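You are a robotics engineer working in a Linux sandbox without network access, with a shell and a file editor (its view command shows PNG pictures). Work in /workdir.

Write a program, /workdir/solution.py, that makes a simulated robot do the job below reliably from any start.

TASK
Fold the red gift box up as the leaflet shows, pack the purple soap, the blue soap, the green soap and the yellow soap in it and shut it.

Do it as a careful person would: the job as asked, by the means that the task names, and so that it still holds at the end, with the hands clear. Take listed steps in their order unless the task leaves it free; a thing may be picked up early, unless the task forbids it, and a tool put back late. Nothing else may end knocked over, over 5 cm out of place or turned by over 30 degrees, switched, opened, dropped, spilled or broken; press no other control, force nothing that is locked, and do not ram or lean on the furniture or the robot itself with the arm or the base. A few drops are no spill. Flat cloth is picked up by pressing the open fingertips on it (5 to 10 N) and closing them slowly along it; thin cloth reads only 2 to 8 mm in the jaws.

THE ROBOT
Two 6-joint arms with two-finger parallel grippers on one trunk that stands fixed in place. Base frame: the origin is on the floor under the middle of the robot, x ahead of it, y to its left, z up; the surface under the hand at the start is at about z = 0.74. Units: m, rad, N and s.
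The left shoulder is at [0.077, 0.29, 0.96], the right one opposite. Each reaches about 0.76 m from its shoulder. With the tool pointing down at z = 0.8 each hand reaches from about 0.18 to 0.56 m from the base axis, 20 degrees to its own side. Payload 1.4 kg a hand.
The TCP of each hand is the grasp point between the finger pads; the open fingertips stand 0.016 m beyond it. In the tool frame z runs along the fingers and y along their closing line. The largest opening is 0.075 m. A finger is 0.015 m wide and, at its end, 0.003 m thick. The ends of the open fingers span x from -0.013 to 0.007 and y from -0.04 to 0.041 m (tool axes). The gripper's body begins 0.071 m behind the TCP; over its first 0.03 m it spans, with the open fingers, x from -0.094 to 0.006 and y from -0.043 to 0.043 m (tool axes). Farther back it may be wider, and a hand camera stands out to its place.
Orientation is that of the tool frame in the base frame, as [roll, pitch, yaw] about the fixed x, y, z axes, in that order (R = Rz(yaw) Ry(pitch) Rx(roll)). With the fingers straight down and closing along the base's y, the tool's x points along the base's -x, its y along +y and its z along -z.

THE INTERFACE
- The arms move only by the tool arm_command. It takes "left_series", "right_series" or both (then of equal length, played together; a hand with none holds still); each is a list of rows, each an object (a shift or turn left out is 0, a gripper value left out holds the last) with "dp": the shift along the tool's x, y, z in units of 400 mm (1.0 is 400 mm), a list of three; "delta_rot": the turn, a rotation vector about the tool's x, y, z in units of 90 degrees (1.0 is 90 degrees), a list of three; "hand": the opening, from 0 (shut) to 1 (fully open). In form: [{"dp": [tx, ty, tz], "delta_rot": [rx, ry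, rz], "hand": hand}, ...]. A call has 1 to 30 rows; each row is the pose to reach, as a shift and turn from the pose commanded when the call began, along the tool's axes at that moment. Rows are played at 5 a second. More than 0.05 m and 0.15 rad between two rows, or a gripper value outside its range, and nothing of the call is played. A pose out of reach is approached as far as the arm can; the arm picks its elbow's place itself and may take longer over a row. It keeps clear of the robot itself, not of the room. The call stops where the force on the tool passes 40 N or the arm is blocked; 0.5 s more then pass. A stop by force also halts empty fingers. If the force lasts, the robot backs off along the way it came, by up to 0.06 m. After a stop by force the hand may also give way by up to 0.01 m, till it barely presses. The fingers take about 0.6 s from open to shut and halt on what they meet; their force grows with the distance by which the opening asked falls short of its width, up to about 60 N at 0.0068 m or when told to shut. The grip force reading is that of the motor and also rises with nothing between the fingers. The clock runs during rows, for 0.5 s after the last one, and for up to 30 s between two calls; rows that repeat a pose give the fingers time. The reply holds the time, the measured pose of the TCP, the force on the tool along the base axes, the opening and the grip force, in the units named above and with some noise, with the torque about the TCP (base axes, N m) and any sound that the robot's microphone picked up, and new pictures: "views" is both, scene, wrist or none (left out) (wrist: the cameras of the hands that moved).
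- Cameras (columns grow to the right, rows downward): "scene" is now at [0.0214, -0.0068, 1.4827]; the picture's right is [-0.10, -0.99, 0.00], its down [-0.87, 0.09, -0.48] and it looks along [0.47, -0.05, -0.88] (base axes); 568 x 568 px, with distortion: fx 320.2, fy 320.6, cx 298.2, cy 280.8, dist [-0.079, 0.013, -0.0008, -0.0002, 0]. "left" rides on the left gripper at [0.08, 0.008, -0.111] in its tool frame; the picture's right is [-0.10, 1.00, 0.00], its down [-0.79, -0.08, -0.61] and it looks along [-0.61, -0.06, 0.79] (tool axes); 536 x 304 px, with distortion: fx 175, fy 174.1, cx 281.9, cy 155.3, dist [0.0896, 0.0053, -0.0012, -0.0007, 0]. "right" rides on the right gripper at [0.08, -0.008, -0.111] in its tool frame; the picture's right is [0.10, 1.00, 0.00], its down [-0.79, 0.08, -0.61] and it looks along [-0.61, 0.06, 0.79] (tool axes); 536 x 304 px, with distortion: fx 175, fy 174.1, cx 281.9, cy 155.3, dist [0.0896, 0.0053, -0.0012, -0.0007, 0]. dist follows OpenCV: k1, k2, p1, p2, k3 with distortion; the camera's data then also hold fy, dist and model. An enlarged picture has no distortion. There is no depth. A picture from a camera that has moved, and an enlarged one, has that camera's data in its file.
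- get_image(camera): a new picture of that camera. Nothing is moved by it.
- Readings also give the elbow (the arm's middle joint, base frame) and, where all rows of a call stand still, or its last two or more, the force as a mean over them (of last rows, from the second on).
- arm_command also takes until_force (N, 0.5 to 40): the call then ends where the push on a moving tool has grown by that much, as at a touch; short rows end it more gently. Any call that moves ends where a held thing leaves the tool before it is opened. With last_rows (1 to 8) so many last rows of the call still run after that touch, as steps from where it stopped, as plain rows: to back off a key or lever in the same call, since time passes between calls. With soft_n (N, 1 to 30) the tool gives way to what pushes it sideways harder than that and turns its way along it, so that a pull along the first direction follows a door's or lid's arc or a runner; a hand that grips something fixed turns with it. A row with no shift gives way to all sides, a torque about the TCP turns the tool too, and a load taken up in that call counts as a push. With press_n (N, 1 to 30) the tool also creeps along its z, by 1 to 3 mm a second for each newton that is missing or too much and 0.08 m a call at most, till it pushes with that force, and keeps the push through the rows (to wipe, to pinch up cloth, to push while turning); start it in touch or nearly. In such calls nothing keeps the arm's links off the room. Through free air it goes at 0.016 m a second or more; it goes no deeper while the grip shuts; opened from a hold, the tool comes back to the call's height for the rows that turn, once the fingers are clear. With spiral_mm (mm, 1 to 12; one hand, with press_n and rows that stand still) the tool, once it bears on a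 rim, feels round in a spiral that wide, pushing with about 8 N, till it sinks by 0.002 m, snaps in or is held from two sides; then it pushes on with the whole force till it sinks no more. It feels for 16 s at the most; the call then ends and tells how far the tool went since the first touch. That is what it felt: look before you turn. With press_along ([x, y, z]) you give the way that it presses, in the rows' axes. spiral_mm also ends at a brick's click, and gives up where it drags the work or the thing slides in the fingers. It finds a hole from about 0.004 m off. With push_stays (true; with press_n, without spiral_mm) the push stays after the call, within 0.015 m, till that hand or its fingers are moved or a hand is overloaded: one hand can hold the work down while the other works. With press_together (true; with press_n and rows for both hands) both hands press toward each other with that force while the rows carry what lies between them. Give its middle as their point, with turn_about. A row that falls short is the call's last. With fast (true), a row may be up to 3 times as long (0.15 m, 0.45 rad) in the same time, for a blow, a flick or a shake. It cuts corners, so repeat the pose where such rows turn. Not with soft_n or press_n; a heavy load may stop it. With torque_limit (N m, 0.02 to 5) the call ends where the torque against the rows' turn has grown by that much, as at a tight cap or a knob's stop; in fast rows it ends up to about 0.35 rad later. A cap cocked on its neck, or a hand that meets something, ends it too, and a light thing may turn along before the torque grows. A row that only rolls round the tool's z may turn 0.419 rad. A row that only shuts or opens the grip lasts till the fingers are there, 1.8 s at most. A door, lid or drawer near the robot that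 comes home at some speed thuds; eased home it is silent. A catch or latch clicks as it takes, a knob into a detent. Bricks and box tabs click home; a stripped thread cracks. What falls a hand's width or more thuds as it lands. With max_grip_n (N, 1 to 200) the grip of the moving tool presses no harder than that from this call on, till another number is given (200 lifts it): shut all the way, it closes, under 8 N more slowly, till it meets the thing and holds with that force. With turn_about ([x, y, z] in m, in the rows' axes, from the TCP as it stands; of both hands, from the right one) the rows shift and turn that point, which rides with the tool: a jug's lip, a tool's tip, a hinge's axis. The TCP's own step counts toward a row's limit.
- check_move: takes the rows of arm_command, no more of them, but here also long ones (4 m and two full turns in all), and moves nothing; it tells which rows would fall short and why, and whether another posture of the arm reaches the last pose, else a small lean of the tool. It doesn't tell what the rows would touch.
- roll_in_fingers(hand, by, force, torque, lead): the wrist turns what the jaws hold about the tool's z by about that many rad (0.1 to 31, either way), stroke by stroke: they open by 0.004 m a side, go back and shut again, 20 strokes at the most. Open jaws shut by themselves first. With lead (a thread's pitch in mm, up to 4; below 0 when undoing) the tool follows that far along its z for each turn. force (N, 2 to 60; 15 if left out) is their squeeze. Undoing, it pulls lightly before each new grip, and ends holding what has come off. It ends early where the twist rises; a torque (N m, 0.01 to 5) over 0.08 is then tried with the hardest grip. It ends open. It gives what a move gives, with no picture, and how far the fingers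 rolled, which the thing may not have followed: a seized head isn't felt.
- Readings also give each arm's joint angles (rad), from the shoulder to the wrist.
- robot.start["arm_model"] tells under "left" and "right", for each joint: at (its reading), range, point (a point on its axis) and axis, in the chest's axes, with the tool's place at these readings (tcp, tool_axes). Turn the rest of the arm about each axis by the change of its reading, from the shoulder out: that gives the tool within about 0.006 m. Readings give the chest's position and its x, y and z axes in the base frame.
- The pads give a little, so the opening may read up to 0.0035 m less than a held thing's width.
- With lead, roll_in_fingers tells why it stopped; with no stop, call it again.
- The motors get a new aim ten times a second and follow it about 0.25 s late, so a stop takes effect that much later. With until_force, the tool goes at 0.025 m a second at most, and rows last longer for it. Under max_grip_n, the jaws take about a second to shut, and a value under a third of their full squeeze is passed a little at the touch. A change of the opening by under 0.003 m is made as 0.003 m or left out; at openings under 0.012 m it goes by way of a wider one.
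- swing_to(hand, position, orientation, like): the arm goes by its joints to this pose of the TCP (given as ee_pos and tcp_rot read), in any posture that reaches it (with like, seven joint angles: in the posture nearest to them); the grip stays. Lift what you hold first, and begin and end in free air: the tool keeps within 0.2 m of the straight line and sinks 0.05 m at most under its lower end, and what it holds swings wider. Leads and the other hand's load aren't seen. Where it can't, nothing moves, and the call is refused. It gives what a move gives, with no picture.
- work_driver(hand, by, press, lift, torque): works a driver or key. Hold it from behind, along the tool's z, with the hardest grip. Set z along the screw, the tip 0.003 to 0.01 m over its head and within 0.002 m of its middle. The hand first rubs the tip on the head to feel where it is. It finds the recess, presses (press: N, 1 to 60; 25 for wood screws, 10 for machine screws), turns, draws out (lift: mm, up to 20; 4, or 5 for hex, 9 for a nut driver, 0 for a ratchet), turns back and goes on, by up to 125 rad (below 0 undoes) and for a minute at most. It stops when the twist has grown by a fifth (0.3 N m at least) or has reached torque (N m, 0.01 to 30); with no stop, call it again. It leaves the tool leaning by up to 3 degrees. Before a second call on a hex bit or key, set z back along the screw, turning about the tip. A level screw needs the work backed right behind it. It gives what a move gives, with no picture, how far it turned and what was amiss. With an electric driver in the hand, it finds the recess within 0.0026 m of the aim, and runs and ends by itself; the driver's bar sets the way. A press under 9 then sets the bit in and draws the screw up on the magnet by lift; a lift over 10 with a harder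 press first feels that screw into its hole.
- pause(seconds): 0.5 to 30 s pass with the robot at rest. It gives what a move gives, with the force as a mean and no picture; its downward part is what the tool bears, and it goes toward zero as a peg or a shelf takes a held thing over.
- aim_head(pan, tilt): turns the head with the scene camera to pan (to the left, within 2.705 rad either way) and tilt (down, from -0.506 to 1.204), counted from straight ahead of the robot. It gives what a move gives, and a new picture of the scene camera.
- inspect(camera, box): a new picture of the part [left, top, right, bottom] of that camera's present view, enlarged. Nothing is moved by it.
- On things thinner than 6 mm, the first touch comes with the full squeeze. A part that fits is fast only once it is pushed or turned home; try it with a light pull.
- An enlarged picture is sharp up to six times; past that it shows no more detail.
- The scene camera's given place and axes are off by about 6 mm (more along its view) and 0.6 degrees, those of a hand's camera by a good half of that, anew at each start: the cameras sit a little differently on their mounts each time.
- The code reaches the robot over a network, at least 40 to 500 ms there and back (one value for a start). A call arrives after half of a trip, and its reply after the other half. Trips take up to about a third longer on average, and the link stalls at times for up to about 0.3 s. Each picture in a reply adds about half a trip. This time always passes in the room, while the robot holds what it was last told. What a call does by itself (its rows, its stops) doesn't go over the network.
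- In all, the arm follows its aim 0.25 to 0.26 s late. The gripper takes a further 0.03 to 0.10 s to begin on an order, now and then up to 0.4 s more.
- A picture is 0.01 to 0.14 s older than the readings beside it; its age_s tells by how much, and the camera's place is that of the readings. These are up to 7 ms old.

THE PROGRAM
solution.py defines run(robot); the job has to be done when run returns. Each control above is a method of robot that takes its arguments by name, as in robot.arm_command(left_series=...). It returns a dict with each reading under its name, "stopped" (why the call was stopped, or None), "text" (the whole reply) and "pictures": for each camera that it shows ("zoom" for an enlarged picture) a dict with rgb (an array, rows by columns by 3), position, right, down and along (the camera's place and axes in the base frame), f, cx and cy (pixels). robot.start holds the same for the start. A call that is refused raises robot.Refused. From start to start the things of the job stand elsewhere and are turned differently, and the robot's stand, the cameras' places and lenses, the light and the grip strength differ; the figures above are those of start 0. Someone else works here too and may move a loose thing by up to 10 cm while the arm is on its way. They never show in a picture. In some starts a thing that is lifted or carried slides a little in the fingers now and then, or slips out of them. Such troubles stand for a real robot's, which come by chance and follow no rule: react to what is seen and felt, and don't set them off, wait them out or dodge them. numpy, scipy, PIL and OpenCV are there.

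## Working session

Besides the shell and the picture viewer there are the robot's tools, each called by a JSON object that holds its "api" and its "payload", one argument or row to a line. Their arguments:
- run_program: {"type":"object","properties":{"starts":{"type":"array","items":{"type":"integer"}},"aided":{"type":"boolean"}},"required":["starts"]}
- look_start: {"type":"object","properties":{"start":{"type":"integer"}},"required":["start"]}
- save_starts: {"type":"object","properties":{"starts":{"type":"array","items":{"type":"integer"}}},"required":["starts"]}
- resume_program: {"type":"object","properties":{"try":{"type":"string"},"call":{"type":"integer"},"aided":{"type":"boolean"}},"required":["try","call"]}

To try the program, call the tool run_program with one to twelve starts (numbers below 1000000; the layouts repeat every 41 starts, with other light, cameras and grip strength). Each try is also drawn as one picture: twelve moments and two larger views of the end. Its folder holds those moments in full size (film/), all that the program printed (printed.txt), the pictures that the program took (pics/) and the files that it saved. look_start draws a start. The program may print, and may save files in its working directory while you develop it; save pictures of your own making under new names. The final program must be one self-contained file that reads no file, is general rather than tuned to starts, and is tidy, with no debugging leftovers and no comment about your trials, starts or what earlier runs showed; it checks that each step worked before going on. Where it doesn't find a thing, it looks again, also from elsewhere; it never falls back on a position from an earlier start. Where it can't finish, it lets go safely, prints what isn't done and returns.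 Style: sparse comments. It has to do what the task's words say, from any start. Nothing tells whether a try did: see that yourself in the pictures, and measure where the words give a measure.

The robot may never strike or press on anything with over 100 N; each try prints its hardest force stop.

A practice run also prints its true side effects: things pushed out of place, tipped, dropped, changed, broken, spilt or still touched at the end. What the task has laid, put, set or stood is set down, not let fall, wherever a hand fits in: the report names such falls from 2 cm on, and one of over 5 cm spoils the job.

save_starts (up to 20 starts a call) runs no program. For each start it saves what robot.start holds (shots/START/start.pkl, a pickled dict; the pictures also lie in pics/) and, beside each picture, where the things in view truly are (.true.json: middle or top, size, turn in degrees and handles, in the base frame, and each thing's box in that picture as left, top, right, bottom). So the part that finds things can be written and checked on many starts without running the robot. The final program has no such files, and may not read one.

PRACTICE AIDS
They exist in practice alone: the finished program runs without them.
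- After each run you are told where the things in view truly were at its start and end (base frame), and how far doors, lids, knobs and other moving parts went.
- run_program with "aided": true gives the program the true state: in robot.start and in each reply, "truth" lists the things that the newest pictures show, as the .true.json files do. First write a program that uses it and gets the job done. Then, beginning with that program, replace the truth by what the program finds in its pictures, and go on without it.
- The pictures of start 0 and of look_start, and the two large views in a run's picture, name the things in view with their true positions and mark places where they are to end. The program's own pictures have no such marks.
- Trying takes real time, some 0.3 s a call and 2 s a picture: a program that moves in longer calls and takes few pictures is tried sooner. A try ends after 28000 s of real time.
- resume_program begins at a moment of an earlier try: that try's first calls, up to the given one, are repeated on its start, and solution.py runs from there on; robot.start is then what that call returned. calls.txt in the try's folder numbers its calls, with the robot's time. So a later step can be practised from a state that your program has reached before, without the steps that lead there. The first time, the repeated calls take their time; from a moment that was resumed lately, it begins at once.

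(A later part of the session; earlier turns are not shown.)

```bash
cd /workdir && cat src/d_room.py src/e_camera.py src/f_see.py
```

```text
SOAP = MM * np.array([68, 44, 21])
TOP = pose([0, 0, TABLE - 0.1]), np.array([2, 2, 0.1])
PLATE = pose([0.054, 0, 0.815]), np.array([0.114, 0.41, 0.042])
MOUNTS = [(pose([0.06, y, 0.9]), np.array([0.05, 0.05, 0.06])) for y in (-0.3, 0.3)]
ROBOT_BLOCKS = [PLATE, (pose([0, 0, 0.8]), np.array([0.045, 0.045, 0.75]))] + MOUNTS


def distances(P, blocks):
    """Signed distance of each point to the nearest block."""
    points = P.reshape(-1, 3).T
    near = np.ones(points.shape[1])
    for T, half in blocks:
        x, y, z = np.abs(T[:3, :3].T @ points - (T[:3, 3] @ T[:3, :3])[:, None]) - half[:, None]
        outside = np.sqrt(np.maximum(x, 0) ** 2 + np.maximum(y, 0) ** 2 + np.maximum(z, 0) ** 2)
        near = np.minimum(near, outside + np.minimum(np.maximum(np.maximum(x, y), z), 0))
    return near.reshape(P.shape[:-1])


def apart(P, radii, Q, others):
    d = dot(P, P)[..., None] + dot(Q, Q)[..., None, :] - 2 * P @ np.swapaxes(Q, -1, -2)
    return (np.sqrt(np.maximum(d, 0)) - radii[:, None] - others).min((-1, -2))


def off_things(P, blocks, touching):
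    """Room between a hand or arm and these blocks. With touching, the fingertips may meet them."""
    spare = distances(P, blocks) - RADII[:P.shape[-2]]
    spare[..., N_FINGERS:] -= 0.006
    if touching:
        spare[..., ENDS] = 1
    return spare.min(-1)


def off_itself(P):
    body = (distances(P[..., :-4, :], ROBOT_BLOCKS) - RADII[:-4] - 0.006).min(-1)
    return np.minimum(body, apart(P[..., :N_HAND, :], RADII[:N_HAND], P[..., -7:, :], RADII[-7:]) - 0.005)


def off_arm(P, other):
    return apart(P, RADII, other, RADII) - 0.008


class Room:
    """What the arms have to keep clear of. The edge's x axis points onto the table."""

    def __init__(self):
        self.edge, self.deep, self.ends = None, None, None
        self.fixtures, self.leaflet = [], []
        self.soaps = {}

    def depth(self, P):
        """How far these points are from falling off the table."""
        x, y, _ = np.moveaxis(apply(inv(self.edge), P), -1, 0)
        return np.minimum.reduce([x, self.deep - x, y - self.ends[0], self.ends[1] - y])

    def soap_blocks(self, without=()):
        return [(T, SOAP / 2) for name, T in self.soaps.items() if name not in without]

    def off_fixtures(self, P):
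        return (distances(P, self.fixtures) - RADII - 0.015).min(-1)

    def clearance(self, P, box=None, others=(), without=(), touching=False):
        things = [TOP] + (box.blocks(without) if box else []) + self.soap_blocks(without)
        return np.minimum.reduce([off_things(P, things, touching), self.off_fixtures(P), off_itself(P)]
                                 + [off_arm(P, other) for other in others])


def find_way(start, goal, spare, margin, rng):
    """A list of postures from start to goal between which nothing is in the way, or None."""
    margin = min(margin, spare(np.array([start, goal])).min() - 0.001)

    def free(a, b):
        steps = int(np.abs((b - a) * [1, 1, 0.7, 0.6, 0.5, 0.3]).max() / 0.02) + 2
        return (spare(np.linspace(a, b, steps)) > margin).all()

    low = np.maximum(np.minimum(start, goal) - 0.7, LOW + 0.1)
    high = np.minimum(np.maximum(start, goal) + 0.7, HIGH - 0.1)
    low[2], low[4], high[4] = max(low[2], 0.6), max(low[4], 0.35), min(high[4], 2.8)
    if free(start, goal):
        return [start, goal]
    trees = [[[start]], [[goal]]]
    for attempt in range(500):
        mine, theirs = trees[attempt % 2], trees[1 - attempt % 2]
        aim = rng.uniform(low, high)
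        way = min(mine, key=lambda w: np.linalg.norm(w[-1] - aim))
        aim = way[-1] + (aim - way[-1]) * min(1, rng.uniform(0.2, 0.8) / np.linalg.norm(aim - way[-1]))
        if not free(way[-1], aim):
            continue
        mine.append(way + [aim])
        back = min(theirs, key=lambda w: np.linalg.norm(w[-1] - aim))
        if free(aim, back[-1]):
            way = (way + [aim] + back[::-1])[::-1 if attempt % 2 else 1]
            short = way[:1]
            while len(way) > 1:
                way = way[next(i for i in range(len(way) - 1, 0, -1) if i == 1 or free(way[0], way[i])):]
                short.append(way[0])
            return short
    return None


HUES = {"purple": -57, "blue": -140, "green": 128, "yellow": 78}


def camera_pose(picture):
    R = Rotation.from_matrix(np.c_[picture["right"], picture["down"], picture["along"]]).as_matrix()
    return pose(picture["position"], R)


def white_of(picture):
    """The colour in which a camera shows the walls and the floor, which are grey."""
    pixels = picture["rgb"][::4, ::4].reshape(-1, 3) + 4.0
    pixels = pixels[(pixels.sum(1) > np.percentile(pixels.sum(1), 50)) & (pixels.max(1) < 254)]
    tint = np.log(pixels / pixels[:, 1:2])
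    tint = tint[np.abs(tint - np.median(tint, 0)).max(1) < 0.08]
    return np.exp(np.median(tint, 0)) if len(tint) else np.ones(3)


def fill(canvas, polygons, value):
    cv2.fillPoly(canvas, np.int32(np.clip(polygons, -9000, 9000) * 16 + 0.5), value, shift=4)


def fill_hull(canvas, pixels, value):
    fill(canvas, cv2.convexHull(np.float32(pixels))[None, :, 0], value)


def block_points(T, half, count=2):
    return apply(T, every(*[np.linspace(-1, 1, count)] * 3).T * half)


class View:
    """A picture with the pose that its camera is believed to have, and what the robot leaves free of it."""

    def __init__(self, picture, T, white, balls=()):
        self.T = T
        self.f = np.array([picture["f"], picture.get("fy", picture["f"])])
        self.centre = np.array([picture["cx"], picture["cy"]])
        self.dist = np.zeros(5) if picture.get("dist") is None else np.array(picture["dist"], float)
        self.rgb = np.float32((cv2.GaussianBlur(np.float32(picture["rgb"]), (0, 0), 0.6) + 3) / white)
        self.size = np.array(self.rgb.shape[1::-1])
        black = cv2.morphologyEx(np.uint8((self.rgb.max(-1) < 70) & (np.abs(self.tints) < 0.35).all(-1)), cv2.MORPH_OPEN, np.ones((5, 5)))
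        self.free = 1 - cv2.dilate(black, np.ones((5, 5)))
        around = np.arange(12)[:, None] * np.pi / 6
        for *middle, radius in balls:
            ray, radius = middle - T[:3, 3], radius + 0.004
            if ray @ T[:3, 2] > 0.01 and ray @ ray > 1.5 * radius ** 2:
                x, y, _ = frame(ray, T[:3, 0]).T * radius / np.sqrt(1 - radius ** 2 / (ray @ ray))
                fill_hull(self.free, self.project(middle + x * np.cos(around) + y * np.sin(around)), 0)
        self.cover((shifted(PLATE[0], 0.028 * UP), PLATE[1] - [0.005, 0.005, 0.035]), *MOUNTS)

    def canvas(self):
        return np.zeros(self.size[::-1], np.uint8)

    def cover(self, *blocks):
        for block in blocks:
            P = block_points(*block, 9)
            P = P[(P - self.T[:3, 3]) @ self.T[:3, 2] > 0.02]
            if len(P):
                fill_hull(self.free, self.project(P), 0)
        return self

    def project(self, P, T=None):
        T = self.T if T is None else T
        local = (np.asarray(P, float) - T[:3, 3]) @ T[:3, :3]
        x, y = np.moveaxis(local[..., :2] / np.maximum(local[..., 2:], 0.004), -1, 0)
        k1, k2, p1, p2, k3 = self.dist
        r2 = np.minimum(x * x + y * y, 4)
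        s = 1 + r2 * (k1 + r2 * (k2 + r2 * k3))
        return np.stack([x * s + 2 * p1 * x * y + p2 * (r2 + 2 * x * x),
                         y * s + p1 * (r2 + 2 * y * y) + 2 * p2 * x * y], -1) * self.f + self.centre

    def on_plane(self, pixels, z):
        xy = (np.asarray(pixels, float).reshape(-1, 1, 2) - self.centre) / self.f
        xy = cv2.undistortPoints(xy, np.eye(3), self.dist)[:, 0]
        rays = np.c_[xy, np.ones(len(xy))] @ self.T[:3, :3].T
        return self.T[:3, 3] + rays * ((z - self.T[2, 3]) / np.minimum(rays[:, 2:], -1e-3))

    def at(self, image, P):
        """What an image of this view holds at a grid of points; 0 where they aren't seen."""
        return cv2.remap(np.float32(image * self.free), np.float32(self.project(P)), None, cv2.INTER_LINEAR)

    @cached_property
    def tints(self):
        return np.log(self.rgb[..., :2] / self.rgb[..., 1:])

    @cached_property
    def red(self):
        """How surely each pixel shows the card's red face. Thin lines, as of a cut edge, count double."""
        pale = np.exp(-self.tints[..., 0])
        pale = 2 * pale - cv2.morphologyEx(pale, cv2.MORPH_OPEN, np.ones((7, 7)))
        return np.clip((0.74 - pale) / 0.28, 0, 1) * (self.tints[..., 1] > -0.45)

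    def coloured(self, name):
        strengths = self.tints @ np.array([(np.cos(hue * DEG), np.sin(hue * DEG)) for hue in (HUES[name], 10, *HUES.values())]).T
        return (strengths[..., 0] >= np.maximum(0.5, strengths.max(-1))) & (self.rgb.max(-1) > 35)

    def inside(self, pixels):
        return ((pixels > 0) & (pixels < self.size - 1)).all(-1)

    def shape(self, P):
        canvas = self.canvas()
        fill_hull(canvas, self.project(P), 255)
        return canvas


def hidden(eye, P, balls):
    middles = balls[:, :3] - eye
    return (dot(middles, middles)[:, None] - (middles @ unit(P - eye).T) ** 2 < balls[:, 3:] ** 2).any(0)
def rim_pieces(step=0.012):
    """Short pieces of the panels' outlines: the panel, both ends in its axes, and whether the card is cut there."""
    pieces = []
    for i, name in enumerate(PANELS):
        creases = [JOINT[other] for other in CREASES if PANELS[other][0] == name] + [np.eye(4)] * (name != "base")
        for a, b in zip(OUTLINE[name], np.roll(OUTLINE[name], -1, 0)):
            cut = all(np.abs(apply(inv(J), [a, b])[:, 0]).max() > 1e-4 for J in creases)
            P = np.linspace(a, b, int(np.linalg.norm(b - a) / step) + 2)
            pieces += [(i, ends, cut) for ends in zip(P, P[1:])]
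    return (np.array(v) for v in zip(*pieces))


RIM_PANEL, RIM_ENDS, RIM_CUT = rim_pieces()
RIM_FACES = RIM_ENDS[:, [0, 1, 1, 0]] + HALF_CARD * np.outer([1, 1, -1, -1], UP)
RIM_OUT = np.cross(unit(RIM_ENDS[:, 1] - RIM_ENDS[:, 0]), UP)
SLOTS = MM * np.array([[(s * x, y, 1.5) for x, y in ((32, -81.5), (68, -81.5), (68, -77.5), (32, -77.5))] for s in (1, -1)])
MIDDLES, HALVES = (np.array(v) for v in zip(*[(T[:3, 3], half) for T, half in EXTENT.values()]))


def rim_faces(F):
    return RIM_FACES @ np.swapaxes(F[RIM_PANEL, :3, :3], 1, 2) + F[RIM_PANEL, None, :3, 3]


def rim_of(box):
    return rim_faces(np.array(list(box.frames.values()))).mean(1)


def drawn(view, box, T=None):
    """Where a camera should see red: on the card's faces, but not on its cut edges."""
    T = view.T if T is None else T
    F, eye = np.array(list(box.frames.values())), T[:3, 3]
    faces = np.r_[rim_faces(F), apply(box.T, SLOTS)]
    pixels, canvas = view.project(faces, T), view.canvas()
    eyes = ((eye - F[:, :3, 3])[:, None] @ F[:, :3, :3])[:, 0]
    facing = dot(eyes[RIM_PANEL] - RIM_ENDS[:, 0], RIM_OUT) > 0
    for i, above in enumerate(eyes[:, 2] > 0):
        fill(canvas, pixels[None, :-2][:, RIM_PANEL == i, 0 if above else 3], 255)
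    fill(canvas, pixels[:-2][facing & ~RIM_CUT], 255)
    bare = np.r_[facing & RIM_CUT, True, True]
    spots = (faces[bare].mean(1) - F[:, None, :3, 3]) @ F[:, :3, :3]
    rays = eyes[:, None] - spots
    share = -spots[..., 2:] / (rays[..., 2:] + 1e-9)
    covers = (share[..., 0] > 1e-4) & (np.abs(spots + share * rays - MIDDLES[:, None]) < HALVES[:, None]).all(-1)
    fill(canvas, pixels[bare][~covers.any(0)], 70)
    return canvas


def coarse(image, scale):
    small = cv2.resize(image, None, fx=1 / scale, fy=1 / scale, interpolation=cv2.INTER_AREA)
    return cv2.GaussianBlur(np.float32(small), (5, 5), 0.8).ravel()


class Match:
    """Compares drawings with what some views show."""

    def __init__(self, views, shown):
        self.views = views
        self.shown = [np.uint8(255 * image * view.free) for view, image in zip(views, shown)]

    def look(self, drawings, scale):
        return np.concatenate([coarse(image * view.free, scale) for view, image in zip(self.views, drawings)]) / 255

    def costs(self, candidates, scale):
        shown = self.look(self.shown, scale)
        return np.array([((self.look(drawings, scale) - shown) ** 2).sum() * scale ** 2 for drawings in candidates])

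    def drawings(self, box):
        return [drawn(view, box) for view in self.views]

    def best(self, boxes):
        return boxes[np.argmin(self.costs(map(self.drawings, boxes), 4))]

    def fit(self, draw, spread, step, scales, x=None):
        """The numbers for which the drawings match best. A step is what moves them by about a pixel."""
        x = np.zeros(len(spread)) if x is None else x
        for scale in scales:
            shown, drawings = self.look(self.shown, scale), draw(x)
            J = [self.look(draw(x + d), scale) - self.look(draw(x - d), scale) for d in np.diag(step) * scale / 2]
            fatter = self.look([cv2.morphologyEx(d, cv2.MORPH_GRADIENT, np.ones((3, 3))) for d in drawings], scale)
            J = np.r_[J * (spread / step / scale)[:, None], fatter[None] / 3]
            solve = np.linalg.solve(J @ J.T + np.eye(len(J)) / scale, np.c_[J, np.eye(len(J)) / scale])
            for _ in range(2):
                x = x - (solve @ np.r_[self.look(drawings, scale) - shown, x / spread, 0])[:-1] * spread
                drawings = draw(x)
        return x

    def misfit(self, drawings):
        """The share of the drawings' outlines along which the views show something else."""
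        wrong = length = 0
        for view, shown, image in zip(self.views, self.shown, drawings):
            inside = np.uint8(image > 127)
            line = cv2.morphologyEx(inside, cv2.MORPH_GRADIENT, np.ones((2, 2))) * cv2.erode(view.free, np.ones((7, 7))) > 0
            unlike = cv2.morphologyEx(inside ^ np.uint8(shown > 127), cv2.MORPH_OPEN, np.ones((3, 3)))
            wrong, length = wrong + cv2.dilate(unlike, np.ones((5, 5)))[line].sum(), length + line.sum()
        return (wrong + 30) / (length + 30)


def red_in(*views):
    return Match(views, [view.red for view in views])


def slid(T, x):
    return nudged(T, np.r_[x[:2], 0, 0, 0, x[2]])


def fit_box(match, box, loose, scales):
    """Refines the base's pose and the angles, each as freely as loose says."""
    def changed(x):
        angles = {name: max(box.angles[name] + turn, -60 * ("ear" in name)) for name, turn in zip(loose, x[3:])}
        return box.but(angles, slid(box.T, x))

    spread = np.r_[0.03, 0.03, 0.2, list(loose.values())]
    step = np.r_[MM, MM, 0.005, [{"back": 0.4, "lid": 0.5, "front": 0.8}.get(name, 1.5) for name in loose]]
    return changed(match.fit(lambda x: match.drawings(changed(x)), spread, step, scales))


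def edges_seen(view, box, T):
    """Points on the flat blank's outline, the way across it in the picture, and where the red ends along that."""
    faces = rim_faces(np.array(list(box.frames.values())))[RIM_CUT]
    P = np.concatenate([faces[:, 0] + share * (faces[:, 1] - faces[:, 0]) for share in (0.25, 0.5, 0.75)])
    pixels = view.project(P, T)
    along = unit(view.project(P + 0.05 * np.tile(faces[:, 1] - faces[:, 0], (3, 1)), T) - pixels + 1e-9)
    across = along[:, ::-1] * [-1, 1]
    lines = np.float32(pixels[:, None] + across[:, None] * np.arange(-4.5, 4.6, 0.5)[:, None])
    red, free = (cv2.remap(np.float32(image), lines, None, cv2.INTER_LINEAR) for image in (view.red, view.free))
    good = (free.min(1) > 0.9) & (red[:, :3].min(1) > 0.7) & (red[:, -3:].max(1) < 0.3)
    return P[good], across[good], (dot(pixels, across) + (red > 0.5).sum(1) / 4 + red.sum(1) / 4 - 4.75)[good]


def fit_camera(view, box, shift, swing, scales):
    """The camera's true pose, found from the flat blank in its picture, and how uncertain its place is."""
    middle = view.T[:3, 3] + 0.8 * (view.T[2, 3] - TABLE) * view.T[:3, 2]
    spread = np.repeat([shift, swing], 3)

    def moved(x):
        return shifted(nudged(view.T, x), (turn(x[3:]) - np.eye(3)) @ (view.T[:3, 3] - middle))

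    def misfit(x):
        return np.r_[(dot(view.project(P, moved(x)), across) - ends) / 0.3, x / spread]

    x = red_in(view).fit(lambda x: [drawn(view, box, moved(x))], spread, np.repeat([MM, 0.008], 3), scales)
    for _ in range(4):
        P, across, ends = edges_seen(view, box, moved(x))
        fit = least_squares(misfit, x, loss="cauchy", x_scale=spread)
        x = fit.x
    inliers = np.abs(fit.fun) < 2
    J = approx_fprime(x, misfit, 1e-6)[inliers | (np.arange(len(inliers)) >= len(P))]
    return moved(x), np.sqrt(np.trace(np.linalg.inv(J.T @ J)[:3, :3])) / inliers.mean() ** 4


GRID = 0.005
PLAN = np.stack(np.meshgrid(np.arange(-0.3, 1.1, GRID), np.arange(-1, 1, GRID), [TABLE], indexing="ij"), -1)[:, :, 0]


def search_box(view, box, turns):
    """Where on the table the box, turned by one of these angles, covers most red."""
    shown, best = view.at(2 * view.red - 1, PLAN), (-np.inf, None)
    patch = np.stack(np.meshgrid(*[np.arange(-72, 73) * GRID] * 2, [-HALF_CARD], indexing="ij"), -1)[:, :, 0] + box.T[:3, 3]
    for angle in turns:
        turned = box.but(T=slid(box.T, [0, 0, angle]))
        shadow = np.zeros(patch.shape[:2], np.uint8)
        for block in turned.blocks():
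            fill_hull(shadow, (view.on_plane(view.project(block_points(*block)), TABLE) - patch[0, 0])[:, 1::-1] / GRID, 1)
        score = cv2.filter2D(shown, -1, np.float32(shadow), borderType=cv2.BORDER_CONSTANT)
        if score.max() > best[0]:
            best = (score.max(), pose(PLAN.reshape(-1, 3)[np.argmax(score)] + HALF_CARD * UP, turned.T[:3, :3]))
    return box.but(T=best[1])


def search_angles(match, box, names):
    """The few likeliest sets of angles for these panels."""
    step = (3, 6, 11)[len(names) - 1]
    grid = every(*[np.arange(-51 * ("ear" in name), 120 if len(names) == 1 else 100, step) for name in names]).T
    boxes = [box] + [box.but(zip(names, angles)) for angles in grid]
    costs = match.costs(map(match.drawings, boxes), 4)
    costs[1:] += 0.3 * np.abs(grid - [box.angles[name] for name in names]).sum(1)
    return [boxes[k] for k in np.argsort(costs)[:len(names)]]


CHAINS = ("front", "rim", "inner"), ("back", "lid")


def find_box(view, box, earlier):
    """The box as the view shows it, and how badly that fits. Some panels may still stand as they did earlier."""
    match = red_in(view)
    box = match.best([box.but(earlier), box])
    box = match.best([fit_box(match, X, {}, (16, 8, 4)) for X in (box, search_box(view, box, np.arange(-4, 5) * 0.1))])
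    groups = [next((chain for chain in CHAINS if name in chain), (name,)) for name in earlier]
    for group in sorted(set(groups), key=groups.index):
        box = match.best([fit_box(match, X, dict.fromkeys(group, 8), (8, 4)) for X in search_angles(match, box, group)])
    box = fit_box(match, box, {name: 5 if name in earlier else 2 for name in CREASES if name in earlier or box.angles[name]}, (4, 2, 2))
    return box, match.misfit(match.drawings(box))


def wood_in(view, box):
    """Where the view shows the table's top, which has the colour that is seen around the blank."""
    blank = cv2.dilate(drawn(view, box), np.ones((5, 5))) > 0
    around = (cv2.dilate(np.uint8(blank), np.ones((41, 41))) > 0) & ~blank & (view.free > 0) & (view.tints[..., 1] > 0.08)
    tint, light = np.median(view.tints[around], 0), view.rgb[..., 0] / np.median(view.rgb[around, 0])
    share = view.tints @ tint / (tint @ tint)
    like = (np.abs(share - 1.3) < 0.75) & (np.linalg.norm(view.tints - share[..., None] * tint, axis=-1) < 0.1) & (light > 0.4)
    like = cv2.morphologyEx(np.uint8(like & ~blank) * view.free, cv2.MORPH_OPEN, np.ones((3, 3)))
    count, parts = cv2.connectedComponents(like)
    near = [k for k in range(1, count) if (around & (parts == k)).sum() > 30]
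    far = [k for k in range(1, count) if (parts == k).sum() > 300 and np.median(light[parts == k]) > 0.8]
    rim = (cv2.erode(like, np.ones((3, 3))) < like) & (cv2.erode(view.free * ~blank, np.ones((5, 5))) > 0)
    return np.isin(parts, near), np.isin(parts, near + far), rim


def find_table(view, box, room):
    """Notes the table's front edge and its size. Returns where the view shows its top."""
    near, wood, rim = wood_in(view, box)
    P, everywhere, rim = (view.on_plane(np.argwhere(mask)[:, ::-1], TABLE) for mask in (near, wood, rim & wood))

    def straightness(R):
        return sum((np.unique(np.floor(rim @ way / 0.005 + phase), return_counts=True)[1] ** 2).sum()
                   for way in R.T[:2] for phase in (0, 0.5))

    R = max(turn(np.arange(0, 90, 0.25)[:, None] * DEG * UP), key=straightness)
    R = min((R @ turn(k * np.pi / 2 * UP) for k in range(4)), key=lambda R: np.ptp(everywhere @ R[:, 0]) - 0.01 * (box.T[:3, 3] @ R[:, 0]))
    front, back = np.percentile(P @ R[:, 0], [0.05, 99.95])
    along = (everywhere @ R)[np.abs(everywhere @ R[:, 0] - (front + back) / 2) < (back - front) / 2, 1]
    room.edge, room.deep, room.ends = pose(R[:, 0] * (front + 0.003) + TABLE * UP, R), back - front, (along.min(), along.max())
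    return wood


def leaflet_block(foot, thickness):
    return foot @ pose(R=turn(34 * DEG * EY)) @ pose([thickness / 2, 0, 0.165]), np.array([thickness / 2, 0.21, 0.165])


def find_leaflet(view, box, room, wood):
    """The middle of the leaflet's foot, from the gap that it leaves in the table's top."""
    view.free *= (view.shape(apply(room.edge, every((0.1, room.deep - 0.01), room.ends, (0,)).T)) > 0) & (drawn(view, box) == 0)
    match = Match([view], [~wood])

    def draw(foot):
        return [view.shape(block_points(*leaflet_block(foot, 0.004)))]

    feet = room.edge @ pose(every(np.arange(0.2, room.deep - 0.08, 0.02), np.arange(*room.ends, 0.03), (0,)).T)
    foot = feet[np.argmin(match.costs(map(draw, feet), 4))]
    return slid(foot, match.fit(lambda x: draw(slid(foot, x)), np.array([0.03, 0.03, 0.03]), np.array([0.003, 0.003, 0.01]), (4, 2, 1)))


def level(T, height):
    return pose(np.r_[T[:2, 3], height + SOAP[2] / 2], frame(UP, T[:3, 0]))


def in_tray(box, T):
    return np.abs(apply(inv(box.T), T[:3, 3])[:2]).max() < 0.085


def find_soap(view, name, box, room, about=None):
    """Where the view shows this soap lying flat, and how badly that fits."""
    shown = cv2.morphologyEx(np.uint8(view.coloured(name)) * view.free, cv2.MORPH_OPEN, np.ones((2, 2)))
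    pixels = np.argwhere(shown)[:, ::-1]
    P = view.on_plane(pixels, TABLE + 0.8 * SOAP[2]) if len(pixels) else np.zeros((0, 3))
    likely = room.depth(P) > 0.012 if about is None else np.linalg.norm(P - about, axis=1) < 0.06
    area = likely * (np.linalg.norm(P - view.T[:3, 3], axis=1) / view.f[0]) ** 2
    if area.sum() < 0.15 * SOAP[0] * SOAP[1]:
        return None, np.inf
    middle = max(P[likely][spaced(likely.sum(), 40)], key=lambda p: area[np.linalg.norm(P - p, axis=1) < 0.04].sum())
    near = np.linalg.norm(P - middle, axis=1) < 0.075
    shown[:] = 0
    fill_hull(shown, pixels[near], 1)
    middle, match = pose((P[near].min(0) + P[near].max(0)) / 2), Match([view], [shown])

    def draw(T):
        return [view.shape(block_points(T, SOAP / 2 - 0.7 * MM))]

    options = [slid(level(middle, TABLE + 2 * HALF_CARD * in_tray(box, middle)), [0, 0, k * np.pi / 12]) for k in range(12)]
    size = np.sqrt(shown.sum() / 250)
    scales = [2 ** max(0, round(np.log2(size * k))) for k in (1.5, 0.75, 0.4)]
    fits = [slid(T, match.fit(lambda x: draw(slid(T, x)), np.array([0.03, 0.03, 0.5]), np.array([0.003, 0.003, 0.1]) / size, scales))
            for T in np.array(options)[np.argsort(match.costs(map(draw, options), scales[0]))[:3]]]
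    costs = match.costs(map(draw, fits), scales[-1])
    return fits[np.argmin(costs)], costs.min() / shown.sum()
```

```bash
cd /workdir && cat src/g_rig.py src/i_plan.py src/j_eyes.py
```

```text
class Rig:
    """Moves the hands to true poses and keeps them clear of the room."""

    def __init__(self, robot):
        self.robot, self.reply = robot, robot.start
        self.arm = {hand: Arm(hand, robot.start) for hand in SIDE}
        self.asked = {hand: self.arm[hand].read(robot.start) for hand in SIDE}
        self.opening = {hand: robot.start[hand + "_opening"] for hand in SIDE}
        self.trim = {hand: np.zeros(3) for hand in SIDE}
        self.room, self.box, self.clicks = Room(), None, 0
        self.white = {camera: white_of(picture) for camera, picture in robot.start["pictures"].items()}
        self.scene, self.skew, self.last_look = None, np.eye(4), None
        self.rng = np.random.default_rng(0)

    def call(self, name, **arguments):
        reply = getattr(self.robot, name)(**arguments)
        if "left_ee_pos" in reply:
            self.reply = reply
        self.clicks += str(reply.get("heard", "")).count("click")
        return reply

    def where(self, hand):
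        """A load bends the joints further than their readings show."""
        arm = self.arm[hand]
        read = arm.read(self.reply)
        bent = joints(hand, self.asked[hand]) - joints(hand, read)
        return arm.at(arm.solve(arm.true(read)) - UNSEEN_GIVE * bent)

    def aim(self, hand):
        return shifted(self.arm[hand].true(self.asked[hand]), -self.trim[hand])

    def posture(self, hand):
        return self.arm[hand].solve(self.where(hand))

    def width(self, hand):
        return self.reply[hand + "_opening"]

    def body(self, hand):
        return spheres(hand, self.posture(hand), self.width(hand))

    def balls(self):
        return np.concatenate([np.c_[self.body(hand), RADII] for hand in SIDE])

    def loaded(self, hand, T, force, torque=(0, 0, 0)):
        """The pose to ask for so that the soft arm, standing at T, exerts this force and torque."""
        q = self.arm[hand].solve(T)
        return self.arm[hand].at(q + give(hand, q, np.concatenate(np.broadcast_arrays(force, torque), -1)))

    def force_for(self, hand, T, shift):
        """The change of force that moves the fingertips so far."""
        return np.linalg.solve((self.loaded(hand, T, 0.1 * np.eye(3)) - self.loaded(hand, T, 0 * UP))[:, :3, 3], 0.1 * shift)

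    def rows(self, hand, steps):
        start, out = self.asked[hand] @ inv(TIP), []
        for T, opening in steps:
            step = inv(start) @ T @ inv(TIP)
            out.append({"dp": (step[:3, 3] / 0.4).tolist(), "delta_rot": (rotvec(step) / (np.pi / 2)).tolist(),
                        "hand": float(np.clip(opening / JAWS, 0, 1))})
        return out

    def play(self, paths, **options):
        """Plays lists of poses, or of (pose, opening), for one hand or both. Tells whether all went through."""
        steps = {hand: [(self.asked[hand], self.opening[hand])] for hand in paths}
        for row in zip(*paths.values()):
            goals = {hand: item if isinstance(item, tuple) else (item, steps[hand][-1][1])
                     for hand, item in zip(paths, row)}
            ways = {hand: gap(steps[hand][-1][0], self.arm[hand].order(shifted(T, self.trim[hand])))
                    for hand, (T, _) in goals.items()}
            n = int(max(max(np.linalg.norm(d[:3]) / 0.046, np.linalg.norm(d[3:]) / 0.145) for d in ways.values())) + 1
            for hand, d in ways.items():
                steps[hand] += [(nudged(steps[hand][-1][0], d * (i + 1) / n), goals[hand][1]) for i in range(n)]
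        first, tries = 1, 0
        while first < max(map(len, steps.values())):
            part = {hand: steps[hand][first:first + 30] for hand in paths}
            leads = {hand: between(self.asked[hand], part[hand][0][0], 0.047, 0.147) for hand in paths}
            extra = max(map(len, leads.values())) - 1
            for hand in paths:
                lead = [leads[hand][min(i, len(leads[hand]) - 1)] for i in range(extra)]
                part[hand] = ([(T, part[hand][0][1]) for T in lead] + part[hand])[:30]
            reply = self.call("arm_command", **{h + "_series": self.rows(h, part[h]) for h in paths}, **options)
            cut = reply["stopped"] or "out of reach" in reply["text"] or "now the measured" in reply["text"]
            for hand in paths:
                self.asked[hand], self.opening[hand] = part[hand][-1]
                if cut:
                    self.asked[hand] = self.arm[hand].read(reply)
            slip = re.search(r"row (\d+) [^\n]*held thing left", reply["text"])
            if slip and tries < 4:
                first, tries = first + max(0, int(slip[1]) - 1 - extra), tries + 1
            elif cut:
                return False
            else:
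                first += 30 - extra
        return True

    def move(self, hand, T, opening=None, step=0.04, rest=0, **options):
        opening = self.opening[hand] if opening is None else opening
        path = between(self.aim(hand), T, step, min(step * 5, 0.14)) + [T] * rest
        return self.play({hand: [(T, opening) for T in path]}, **options)

    def merit(self, hand, poses, opening, box=None, alone=False, without=(), touching=False):
        """Millimetres of room to spare for each pose."""
        q = self.arm[hand].solve(poses)
        merit = leeway(self.arm[hand].asked(q))
        able = merit > 0
        if not able.any():
            return merit
        others = [] if alone else [self.body(OTHER[hand])]
        spare = self.room.clearance(spheres(hand, q[able], opening), box or self.box, others, without, touching)
        merit[able] = np.minimum(merit[able], spare / MM)
        return merit

    def travel(self, hand, T, opening=None):
        """Goes to T by a clear way, and notes how far the arm sags there."""
        opening = self.opening[hand] if opening is None else opening
        arm, other = self.arm[hand], self.body(OTHER[hand])
        widest = max(opening, self.width(hand))
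        start, goal = arm.solve(self.aim(hand)), arm.solve(T)

        def spare(q):
            P = spheres(hand, q, widest)
            ahead = dot(P[:, N_HAND + 2] - P[:, -1], unit(P[:, -1] - [0.06, 0.3 * SIDE[hand], 0.96]))
            return np.minimum(self.room.clearance(P, self.box, [other]), ahead - 0.06)

        for margin in (0.02, 0.008, 0.0):
            way = find_way(start, goal, spare, margin, self.rng)
            if way:
                break
        else:
            raise Failed(f"there is no clear way for the {hand} hand")
        path = []
        for a, b in zip(way, way[1:]):
            poses = arm.at(np.linspace(a, b, 80))
            last = poses[0]
            for this, following in zip(poses, poses[1:]):
                d = gap(last, following)
                if np.linalg.norm(d[:3]) > 0.045 or np.linalg.norm(d[3:]) > 0.14:
                    path.append(this)
                    last = this
            path.append(poses[-1])
        self.trim[hand] *= UP
        arrived = self.play({hand: [(pose, opening) for pose in path]})
        if arrived:
            self.trim[hand] = np.clip(self.trim[hand] + (T - self.where(hand))[:3, 3], -0.012, 0.012) * UP
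        return arrived

    def stand_aside(self, *hands):
        """Takes the hands where they hide least of the work from the head's camera."""
        sights = np.concatenate([self.box.corners()] + [np.tile(T[:3, 3], (5, 1)) for T in self.room.soaps.values()])
        for hand in hands or sorted(SIDE, key=lambda hand: -self.where(hand)[2, 3]):
            way, reach, z = every(np.arange(-10, 100, 15) * DEG, (0.16, 0.22, 0.28), (0.95, 1.02, 1.09))
            out = np.c_[np.cos(way), SIDE[hand] * np.sin(way), 0 * way]
            poses = pose([0.06, 0.3 * SIDE[hand], 0] + out * reach[:, None] + UP * z[:, None], frame(-UP, -out))
            q = self.arm[hand].solve(poses)
            hides = [hidden(self.scene.T[:3, 3], sights, np.c_[P, RADII + 0.03]).mean() for P in spheres(hand, q, JAWS)]
            merit = self.merit(hand, poses, JAWS)
            value = np.minimum(merit, 15) - 200 * (merit < 2) - 100 * np.array(hides) - 9 * (np.abs(way) < 0.3)
            best = np.argmax(value - 4 * np.abs(q - self.posture(hand)).max(1))
            if np.abs(q[best] - self.posture(hand)).max() > 0.1:
                self.travel(hand, poses[best])

    def back_off(self, *hands):
        """Lets go and lifts the hands straight up from wherever they have got to."""
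        for hand in hands:
            T = self.where(hand)
            opening = min(JAWS, self.width(hand) + 0.012) if self.width(hand) > 0.002 else 0
            self.play({hand: [(T, opening)] * 3 + [shifted(backed(T, d), 2 * d * UP) for d in (0.005, 0.012, 0.02)]},
                      max_grip_n=200)
AMPLE, GOOD = 15, 5
BULK = np.r_[N_FINGERS - 4, N_FINGERS + np.array([1, 7, 9, 10]), N_HAND + np.array([0, 2, 4, 6])]


def loads_at(place, loads):
    return np.concatenate([loads[..., :3] @ place[:3, :3].T, loads[..., 3:] @ place[:3, :3].T], -1)


def in_reach(rig, hand, path, place, steps):
    """The ways of a path that the hand can reach: their numbers, merits, postures and postures to ask for."""
    arm = rig.arm[hand]
    poses = place @ path.poses[:, steps]
    q = arm.solve(poses)
    off_edge = np.where(poses[..., 2, 3] < TABLE + 0.012, rig.room.depth(poses[..., :3, 3]) / MM - 8, 99)
    merit = np.minimum(path.spare, np.minimum(leeway(arm.asked(q)), off_edge).min(1))
    ways = np.flatnonzero(merit > 0)
    q = q[ways]
    asked = q + give(hand, q, loads_at(place, path.loads[ways][:, steps]))
    strain = np.linalg.norm((arm.at(asked) - poses[ways])[..., :3, 3], axis=-1)
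    return ways, np.minimum(merit[ways], np.minimum(leeway(arm.asked(asked)), (0.095 - strain) * 500).min(1)), q, asked


def in_the_clear(rig, hand, path, place, steps, most, soaps, moving=()):
    """The best of those ways, rated also for what the arm might run into, with their spheres."""
    ways, merit, q, asked = in_reach(rig, hand, path, place, steps)
    wrist = links(hand, q)[0] @ np.r_[WRIST, 1]
    near = np.minimum(distances(wrist[..., :3], rig.room.fixtures + ROBOT_BLOCKS).min(1) / MM - 40, merit)
    best = np.argsort(-np.minimum(near, AMPLE) - 0.3 * path.liking[ways])[:most]
    best = best[near[best] > 0]
    ways, merit = ways[best], merit[best]
    true, asked = (spheres(hand, p[best], path.openings[steps]) for p in (q, asked))
    spare = np.minimum.reduce([rig.room.off_fixtures(true), off_itself(true), off_itself(asked) + 0.003])
    if soaps:
        spare = np.minimum(spare, 2 * off_things(true, soaps, False))
    for i, step in enumerate(steps):
        arm = true[:, i, N_HAND:] - place[:3, 3]
        blocks = [TOP] + path.boxes[step].blocks(moving)
        spare[:, i] = np.minimum(spare[:, i], (distances(arm @ place[:3, :3], blocks) - LINK_RADII - 0.008).min(-1))
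    merit = np.minimum(merit, spare.min(1) / MM)
    return tuple(v[merit > 0] for v in (ways, merit, true, asked))


def box_fits(room, corners, place):
    """Millimetres between the box and the fixtures, or by which it is safely on the table."""
    clear = distances(apply(place, corners), room.fixtures + ROBOT_BLOCKS[1:]).min() / MM
    return min(clear, room.depth(place[:3, 3]) / MM - 75)


def best_pair(liking, merit, arms, i, j, rounds):
    """Of the pairs of ways i and j, the best once the room between the arms is counted in."""
    (true_a, asked_a), (true_b, asked_b) = arms
    merit = np.minimum(merit, apart(asked_a[:, :, BULK][i], RADII[BULK], asked_b[:, :, BULK][j], RADII[BULK]).min(1) / MM - 11)
    order = np.argsort(-(merit + liking))
    order, best = order[merit[order] > 0], (-9, 0)
    for k in np.array_split(order[:20 * rounds], rounds):
        if not len(k) or merit[k[0]] + liking[k[0]] < best[0] + 1:
            break
        for P, Q, margin in ((true_a, true_b, 8), (asked_a, asked_b, 5)):
            merit[k] = np.minimum(merit[k], apart(P[i[k]], RADII, Q[j[k]], RADII).min(1) / MM - margin)
        best = max(best, max(zip(np.where(merit[k] > 0, merit[k] + liking[k], -9), k)))
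    return best


def best_way(rig, job, place, soaps=(), thorough=False):
    """Score, working hand, and the numbers of its way and of the helper's."""
    best = (-9, None, 0, 0)
    limit = min(AMPLE, box_fits(rig.room, job.corners, place))
    steps = np.union1d(spaced(len(job.work.boxes), 24), job.keys) if thorough else job.keys
    care = 3 if thorough else 1
    for hand in SIDE if limit > 0 else ():
        a, merit_a, *arm_a = in_the_clear(rig, hand, job.work, place, steps, 30 * care, soaps, job.moving)
        if not len(a) or (np.minimum(merit_a, limit) + job.work.liking[a]).max() < best[0]:
            continue
        b, merit_b, *arm_b = in_the_clear(rig, OTHER[hand], job.helper, place, steps, 80 * care, soaps)
        i, j = np.nonzero(np.abs(job.work.line[a, None] - job.helper.line[b]) < 0.025)
        liking = job.work.liking[a[i]] + job.helper.liking[b[j]]
        merit = np.minimum(np.minimum(merit_a[i], merit_b[j]), limit)
        keep = np.argsort(-(merit + liking))[:900 * care]
        i, j = i[keep], j[keep]
        score, k = best_pair(liking[keep], merit[keep], (arm_a, arm_b), i, j, 4 * care ** 2)
        if score > best[0]:
            best = (score, hand, a[i[k]], b[j[k]])
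    return best


def places_around(room, box, turnable):
    """Places for the box on a grid over the table, and what it costs to get there."""
    start = apply(inv(room.edge), box.T[:3, 3])
    square = np.arctan2(-room.edge[1, 0], -room.edge[0, 0])
    square += np.pi * (abs(wrap(box.yaw - square)) > np.pi / 2)
    yaws = square + np.arange(-45, 46, 11.25) * DEG if turnable else [box.yaw]
    depth, along, yaw = every(np.arange(0.095, 0.31, 0.025), start[1] + np.arange(-8, 9) * 0.045, yaws)
    places = pose(apply(room.edge, np.c_[depth, along, 0 * depth]) * [1, 1, 0], turn(yaw[:, None] * UP))
    cost = np.hypot(depth - start[0], along - start[1]) / 0.06 + np.abs(wrap(yaw - box.yaw)) / 0.5
    near = np.linalg.norm(places[:, :2, 3] - [0.25, 0], axis=1) < 0.48
    return places[near], cost[near]


def find_place(rig, jobs, box, soaps=(), allowed=None):
    """The place that suits the next job, and as many as can be of those after it."""
    places, cost = places_around(rig.room, box, can_turn(box))
    value = np.full(len(places), -99.0)
    for k in np.argsort(cost):
        if cost[k] > 10 + 3 * min(len(jobs) - 1, 3) - value.max():
            break
        if allowed and not allowed(places[k]):
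            continue
        score = best_way(rig, jobs[0], places[k], soaps)[0]
        value[k] = min(score, 10) - cost[k] - 20 * (score < 0)
        for job in jobs[1:4] if score > 4 and value[k] + 9 > value.max() else ():
            if best_way(rig, job, places[k], soaps)[0] < GOOD + 1:
                break
            value[k] += 3
    best = (-99, None)
    for k in np.argsort(-value)[:12]:
        if value[k] < max(best[0], -25):
            break
        quick, sure = (min(best_way(rig, jobs[0], places[k], soaps, thorough)[0], 10) for thorough in (False, True))
        if sure > 0 and value[k] + sure - quick > best[0]:
            best = (value[k] + sure - quick, places[k])
    return best[1]


def can_turn(box):
    return max(box.angles["side+"], box.angles["side-"]) > 55
def view_of(rig, camera, picture=None):
    picture = picture or rig.call("get_image", camera=camera)["pictures"][camera]
    T = rig.arm[camera].camera(rig.arm[camera].read(rig.reply)) if camera in SIDE else camera_pose(picture) @ rig.skew
    return View(picture, T, rig.white[camera], rig.balls()).cover(*rig.room.leaflet)


def close_view(rig, P):
    """An enlarged picture of these points from the head's camera."""
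    pixels = rig.scene.project(P)
    low, high = pixels.min(0), pixels.max(0)
    half = np.clip((high - low).max() / 2 + 18, 48, rig.scene.size.min() / 2)
    middle = np.clip((low + high) / 2, half, rig.scene.size - half)
    reply = rig.call("inspect", camera="scene", box=np.r_[middle - half, middle + half].astype(int).tolist())
    return view_of(rig, "scene", reply["pictures"]["zoom"])


def survey(rig):
    """Finds the blank, the table and the leaflet, and sets the head's camera right by the blank."""
    for hand in SIDE:
        for way in (rig.posture(hand)[0], -1.4):
            rig.travel(hand, rig.arm[hand].at([way, -0.45, 1.8, 1.42, np.pi / 2, 0]))
    pan, tilt = rig.robot.start["head pan, tilt"]
    for swing in (0, 0.45, -0.45, 0.9, -0.9):
        if swing:
            rig.call("aim_head", pan=pan + swing, tilt=tilt)
        rig.scene = view_of(rig, "scene")
        match = red_in(rig.scene)
        box = fit_box(match, search_box(rig.scene, Box(HOME), np.arange(72) * 5 * DEG), {}, (8, 4, 2, 1))
        if match.misfit(match.drawings(box)) < 0.3:
            break
    else:
        raise Failed("the red gift box is not to be seen")
    view = close_view(rig, box.corners())
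    rig.skew = inv(view.T) @ fit_camera(view, box, 0.008, 0.01, (4, 2, 1, 1))[0]
    rig.box, rig.scene.T, room = box, rig.scene.T @ rig.skew, rig.room
    foot = find_leaflet(rig.scene, box, room, find_table(rig.scene, box, room))
    room.leaflet = [leaflet_block(foot, 0.02)]
    room.fixtures = [leaflet_block(foot, 0.2), (room.edge @ pose([room.deep + 0.1, 0, 0]), np.array([0.1, 2, 2]))]


def see_box(rig, earlier=()):
    """Looks where the box is now, and how the panels stand whose earlier angles are given."""
    for attempt in range(3):
        rig.stand_aside()
        before = rig.box
        framed = np.r_[before.corners(), before.but(earlier).corners()]
        view = close_view(rig, framed)
        rig.last_look = framed, view.red + 1 - view.free
        rig.box, misfit = find_box(view.cover(*rig.room.soap_blocks()), before, earlier)
        if misfit > 0.45:
            rig.box = search_box(view_of(rig, "scene"), before, np.arange(72) * 5 * DEG)
        if np.abs(gap(before.T, rig.box.T)[:2]).max() < 0.025:
            return


def box_still_there(rig):
    """Whether no red shows where the last look at the box found none."""
    framed, red = rig.last_look
    new = (close_view(rig, framed).red > 0.8) & (cv2.dilate(np.float32(red), np.ones((5, 5))) < 0.3)
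    return cv2.morphologyEx(np.uint8(new), cv2.MORPH_OPEN, np.ones((3, 3))).sum() < 150


def views_of_soaps(rig, missing):
    """Views that may show the missing soaps: where they were last, the whole table, and then from the hands."""
    room = rig.room
    if room.soaps:
        yield close_view(rig, np.concatenate([block_points(T, SOAP) for T in room.soaps.values()]))
    unseen = PLAN[::8, ::8].reshape(-1, 3)
    unseen = unseen[(room.depth(unseen) > 0) & (distances(unseen, room.fixtures) > 0.02)]
    for hand in (None, "left", "right", "left", "right"):
        if hand:
            spots = np.array([room.soaps[name][:3, 3] for name in missing if name in room.soaps] or unseen)
            poses, share = looks_at(rig, hand, spots, [0.35, 0, TABLE + 0.17], [0.25, 0.5, 0.06])
            if not len(poses) or not rig.travel(hand, poses[np.argmax(share + rig.rng.uniform(0, 0.2, len(share)))], JAWS):
                continue
            yield view_of(rig, hand)
            rig.stand_aside(hand)
        view = view_of(rig, "scene")
        spots = [T[:3, 3] for T, _ in (find_soap(view, name, rig.box, room) for name in missing) if T is not None]
        if spots:
            yield close_view(rig, np.concatenate([block_points(pose(p), SOAP) for p in spots]))


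def see_soaps(rig):
    missing, best = set(HUES), {}
    for count, view in enumerate(views_of_soaps(rig, missing)):
        view.cover(*[block for block in rig.box.blocks() if block[0][2, 3] > TABLE + 0.012 and abs(block[0][2, 2]) < 0.9])
        for name in sorted(missing):
            T, misfit = find_soap(view, name, rig.box, rig.room)
            if misfit < best.get(name, np.inf):
                rig.room.soaps[name], best[name] = T, misfit
            if best.get(name, np.inf) < 0.12 + 0.3 * count:
                missing.remove(name)
        if not missing:
            break
    if missing - set(best):
        raise Failed(f"the {min(missing - set(best))} soap is not to be seen")


def look(rig, earlier=()):
    see_box(rig, earlier)
    see_soaps(rig)


def soap_offset(rig, name, hand):
    """The small move that takes the soap from where it was seen to where the hand's camera has it; or None."""
    T = rig.room.soaps[name]
    seen, misfit = find_soap(view_of(rig, hand), name, rig.box, rig.room, T[:3, 3])
    if seen is None or np.linalg.norm(gap(T, seen)[:2]) > 0.022:
        return None
    d = gap(T, seen)
    return slid(T, [*d[:2], wrap(d[5], np.pi)]) @ inv(T) if misfit < 0.12 else np.eye(4)


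def looks_at(rig, hand, P, middle, spread):
    """Free poses of a hand over the table, and the share of these points that its camera takes in from each."""
    arm, view = rig.arm[hand], view_of(rig, hand)
    poses = pose(middle + rig.rng.uniform(-1, 1, (2500, 3)) * spread, leaning(rig.rng, 2500, 50))
    poses = poses[rig.merit(hand, poses, JAWS) > 20]
    pixels = np.array([view.project(P, T @ arm.mount) for T in poses]).reshape(len(poses), len(P), 2)
    return poses, (view.inside(pixels) & ~((pixels[..., 1] > 130) & (np.abs(pixels[..., 0] - 280) < 140))).mean(1)


def viewpoints(rig, hand, count):
    """Postures as unlike each other as can be from which the hand's camera sees much of the blank."""
    poses, share = looks_at(rig, hand, rim_of(rig.box), rig.box.point(0, 0, 100), [0.16, 0.2, 0.047])
    poses = poses[share > min(0.4, 0.7 * share.max())]
    Q = rig.arm[hand].solve(poses)
    chosen = [np.argmin(np.abs(Q - rig.posture(hand)).max(1))]
    while len(chosen) < count:
        chosen.append(np.argmax(np.linalg.norm((Q[:, None] - Q[chosen]) * [2, 2, 1, 1, 1, 0.6], axis=-1).min(1)))
    tour = chosen[:1]
    while len(tour) < len(set(chosen)):
        tour.append(min(set(chosen) - set(tour), key=lambda k: np.abs(Q[k] - Q[tour[-1]]).max()))
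    return poses[tour]


def calibrate(rig, hand):
    """Learns an arm's errors from how its camera sees the blank."""
    arm = rig.arm[hand]
    for attempt in range(3):
        arm.views, arm.errors = [], 0 * arm.errors
        for T in viewpoints(rig, hand, 8):
            rig.travel(hand, T, JAWS)
            view = view_of(rig, hand).cover(*rig.room.soap_blocks())
            seen, misfit = fit_camera(view, rig.box, 0.015, 0.06, (16, 16, 8, 8, 4, 2, 1, 1))
            if misfit < 0.15:
                arm.learn(arm.read(rig.reply), seen)
        rig.stand_aside(hand)
        if not box_still_there(rig):
            look(rig)
        elif len(arm.views) > 3:
            return
    raise Failed(f"the {hand} hand's camera does not show the blank well")
```

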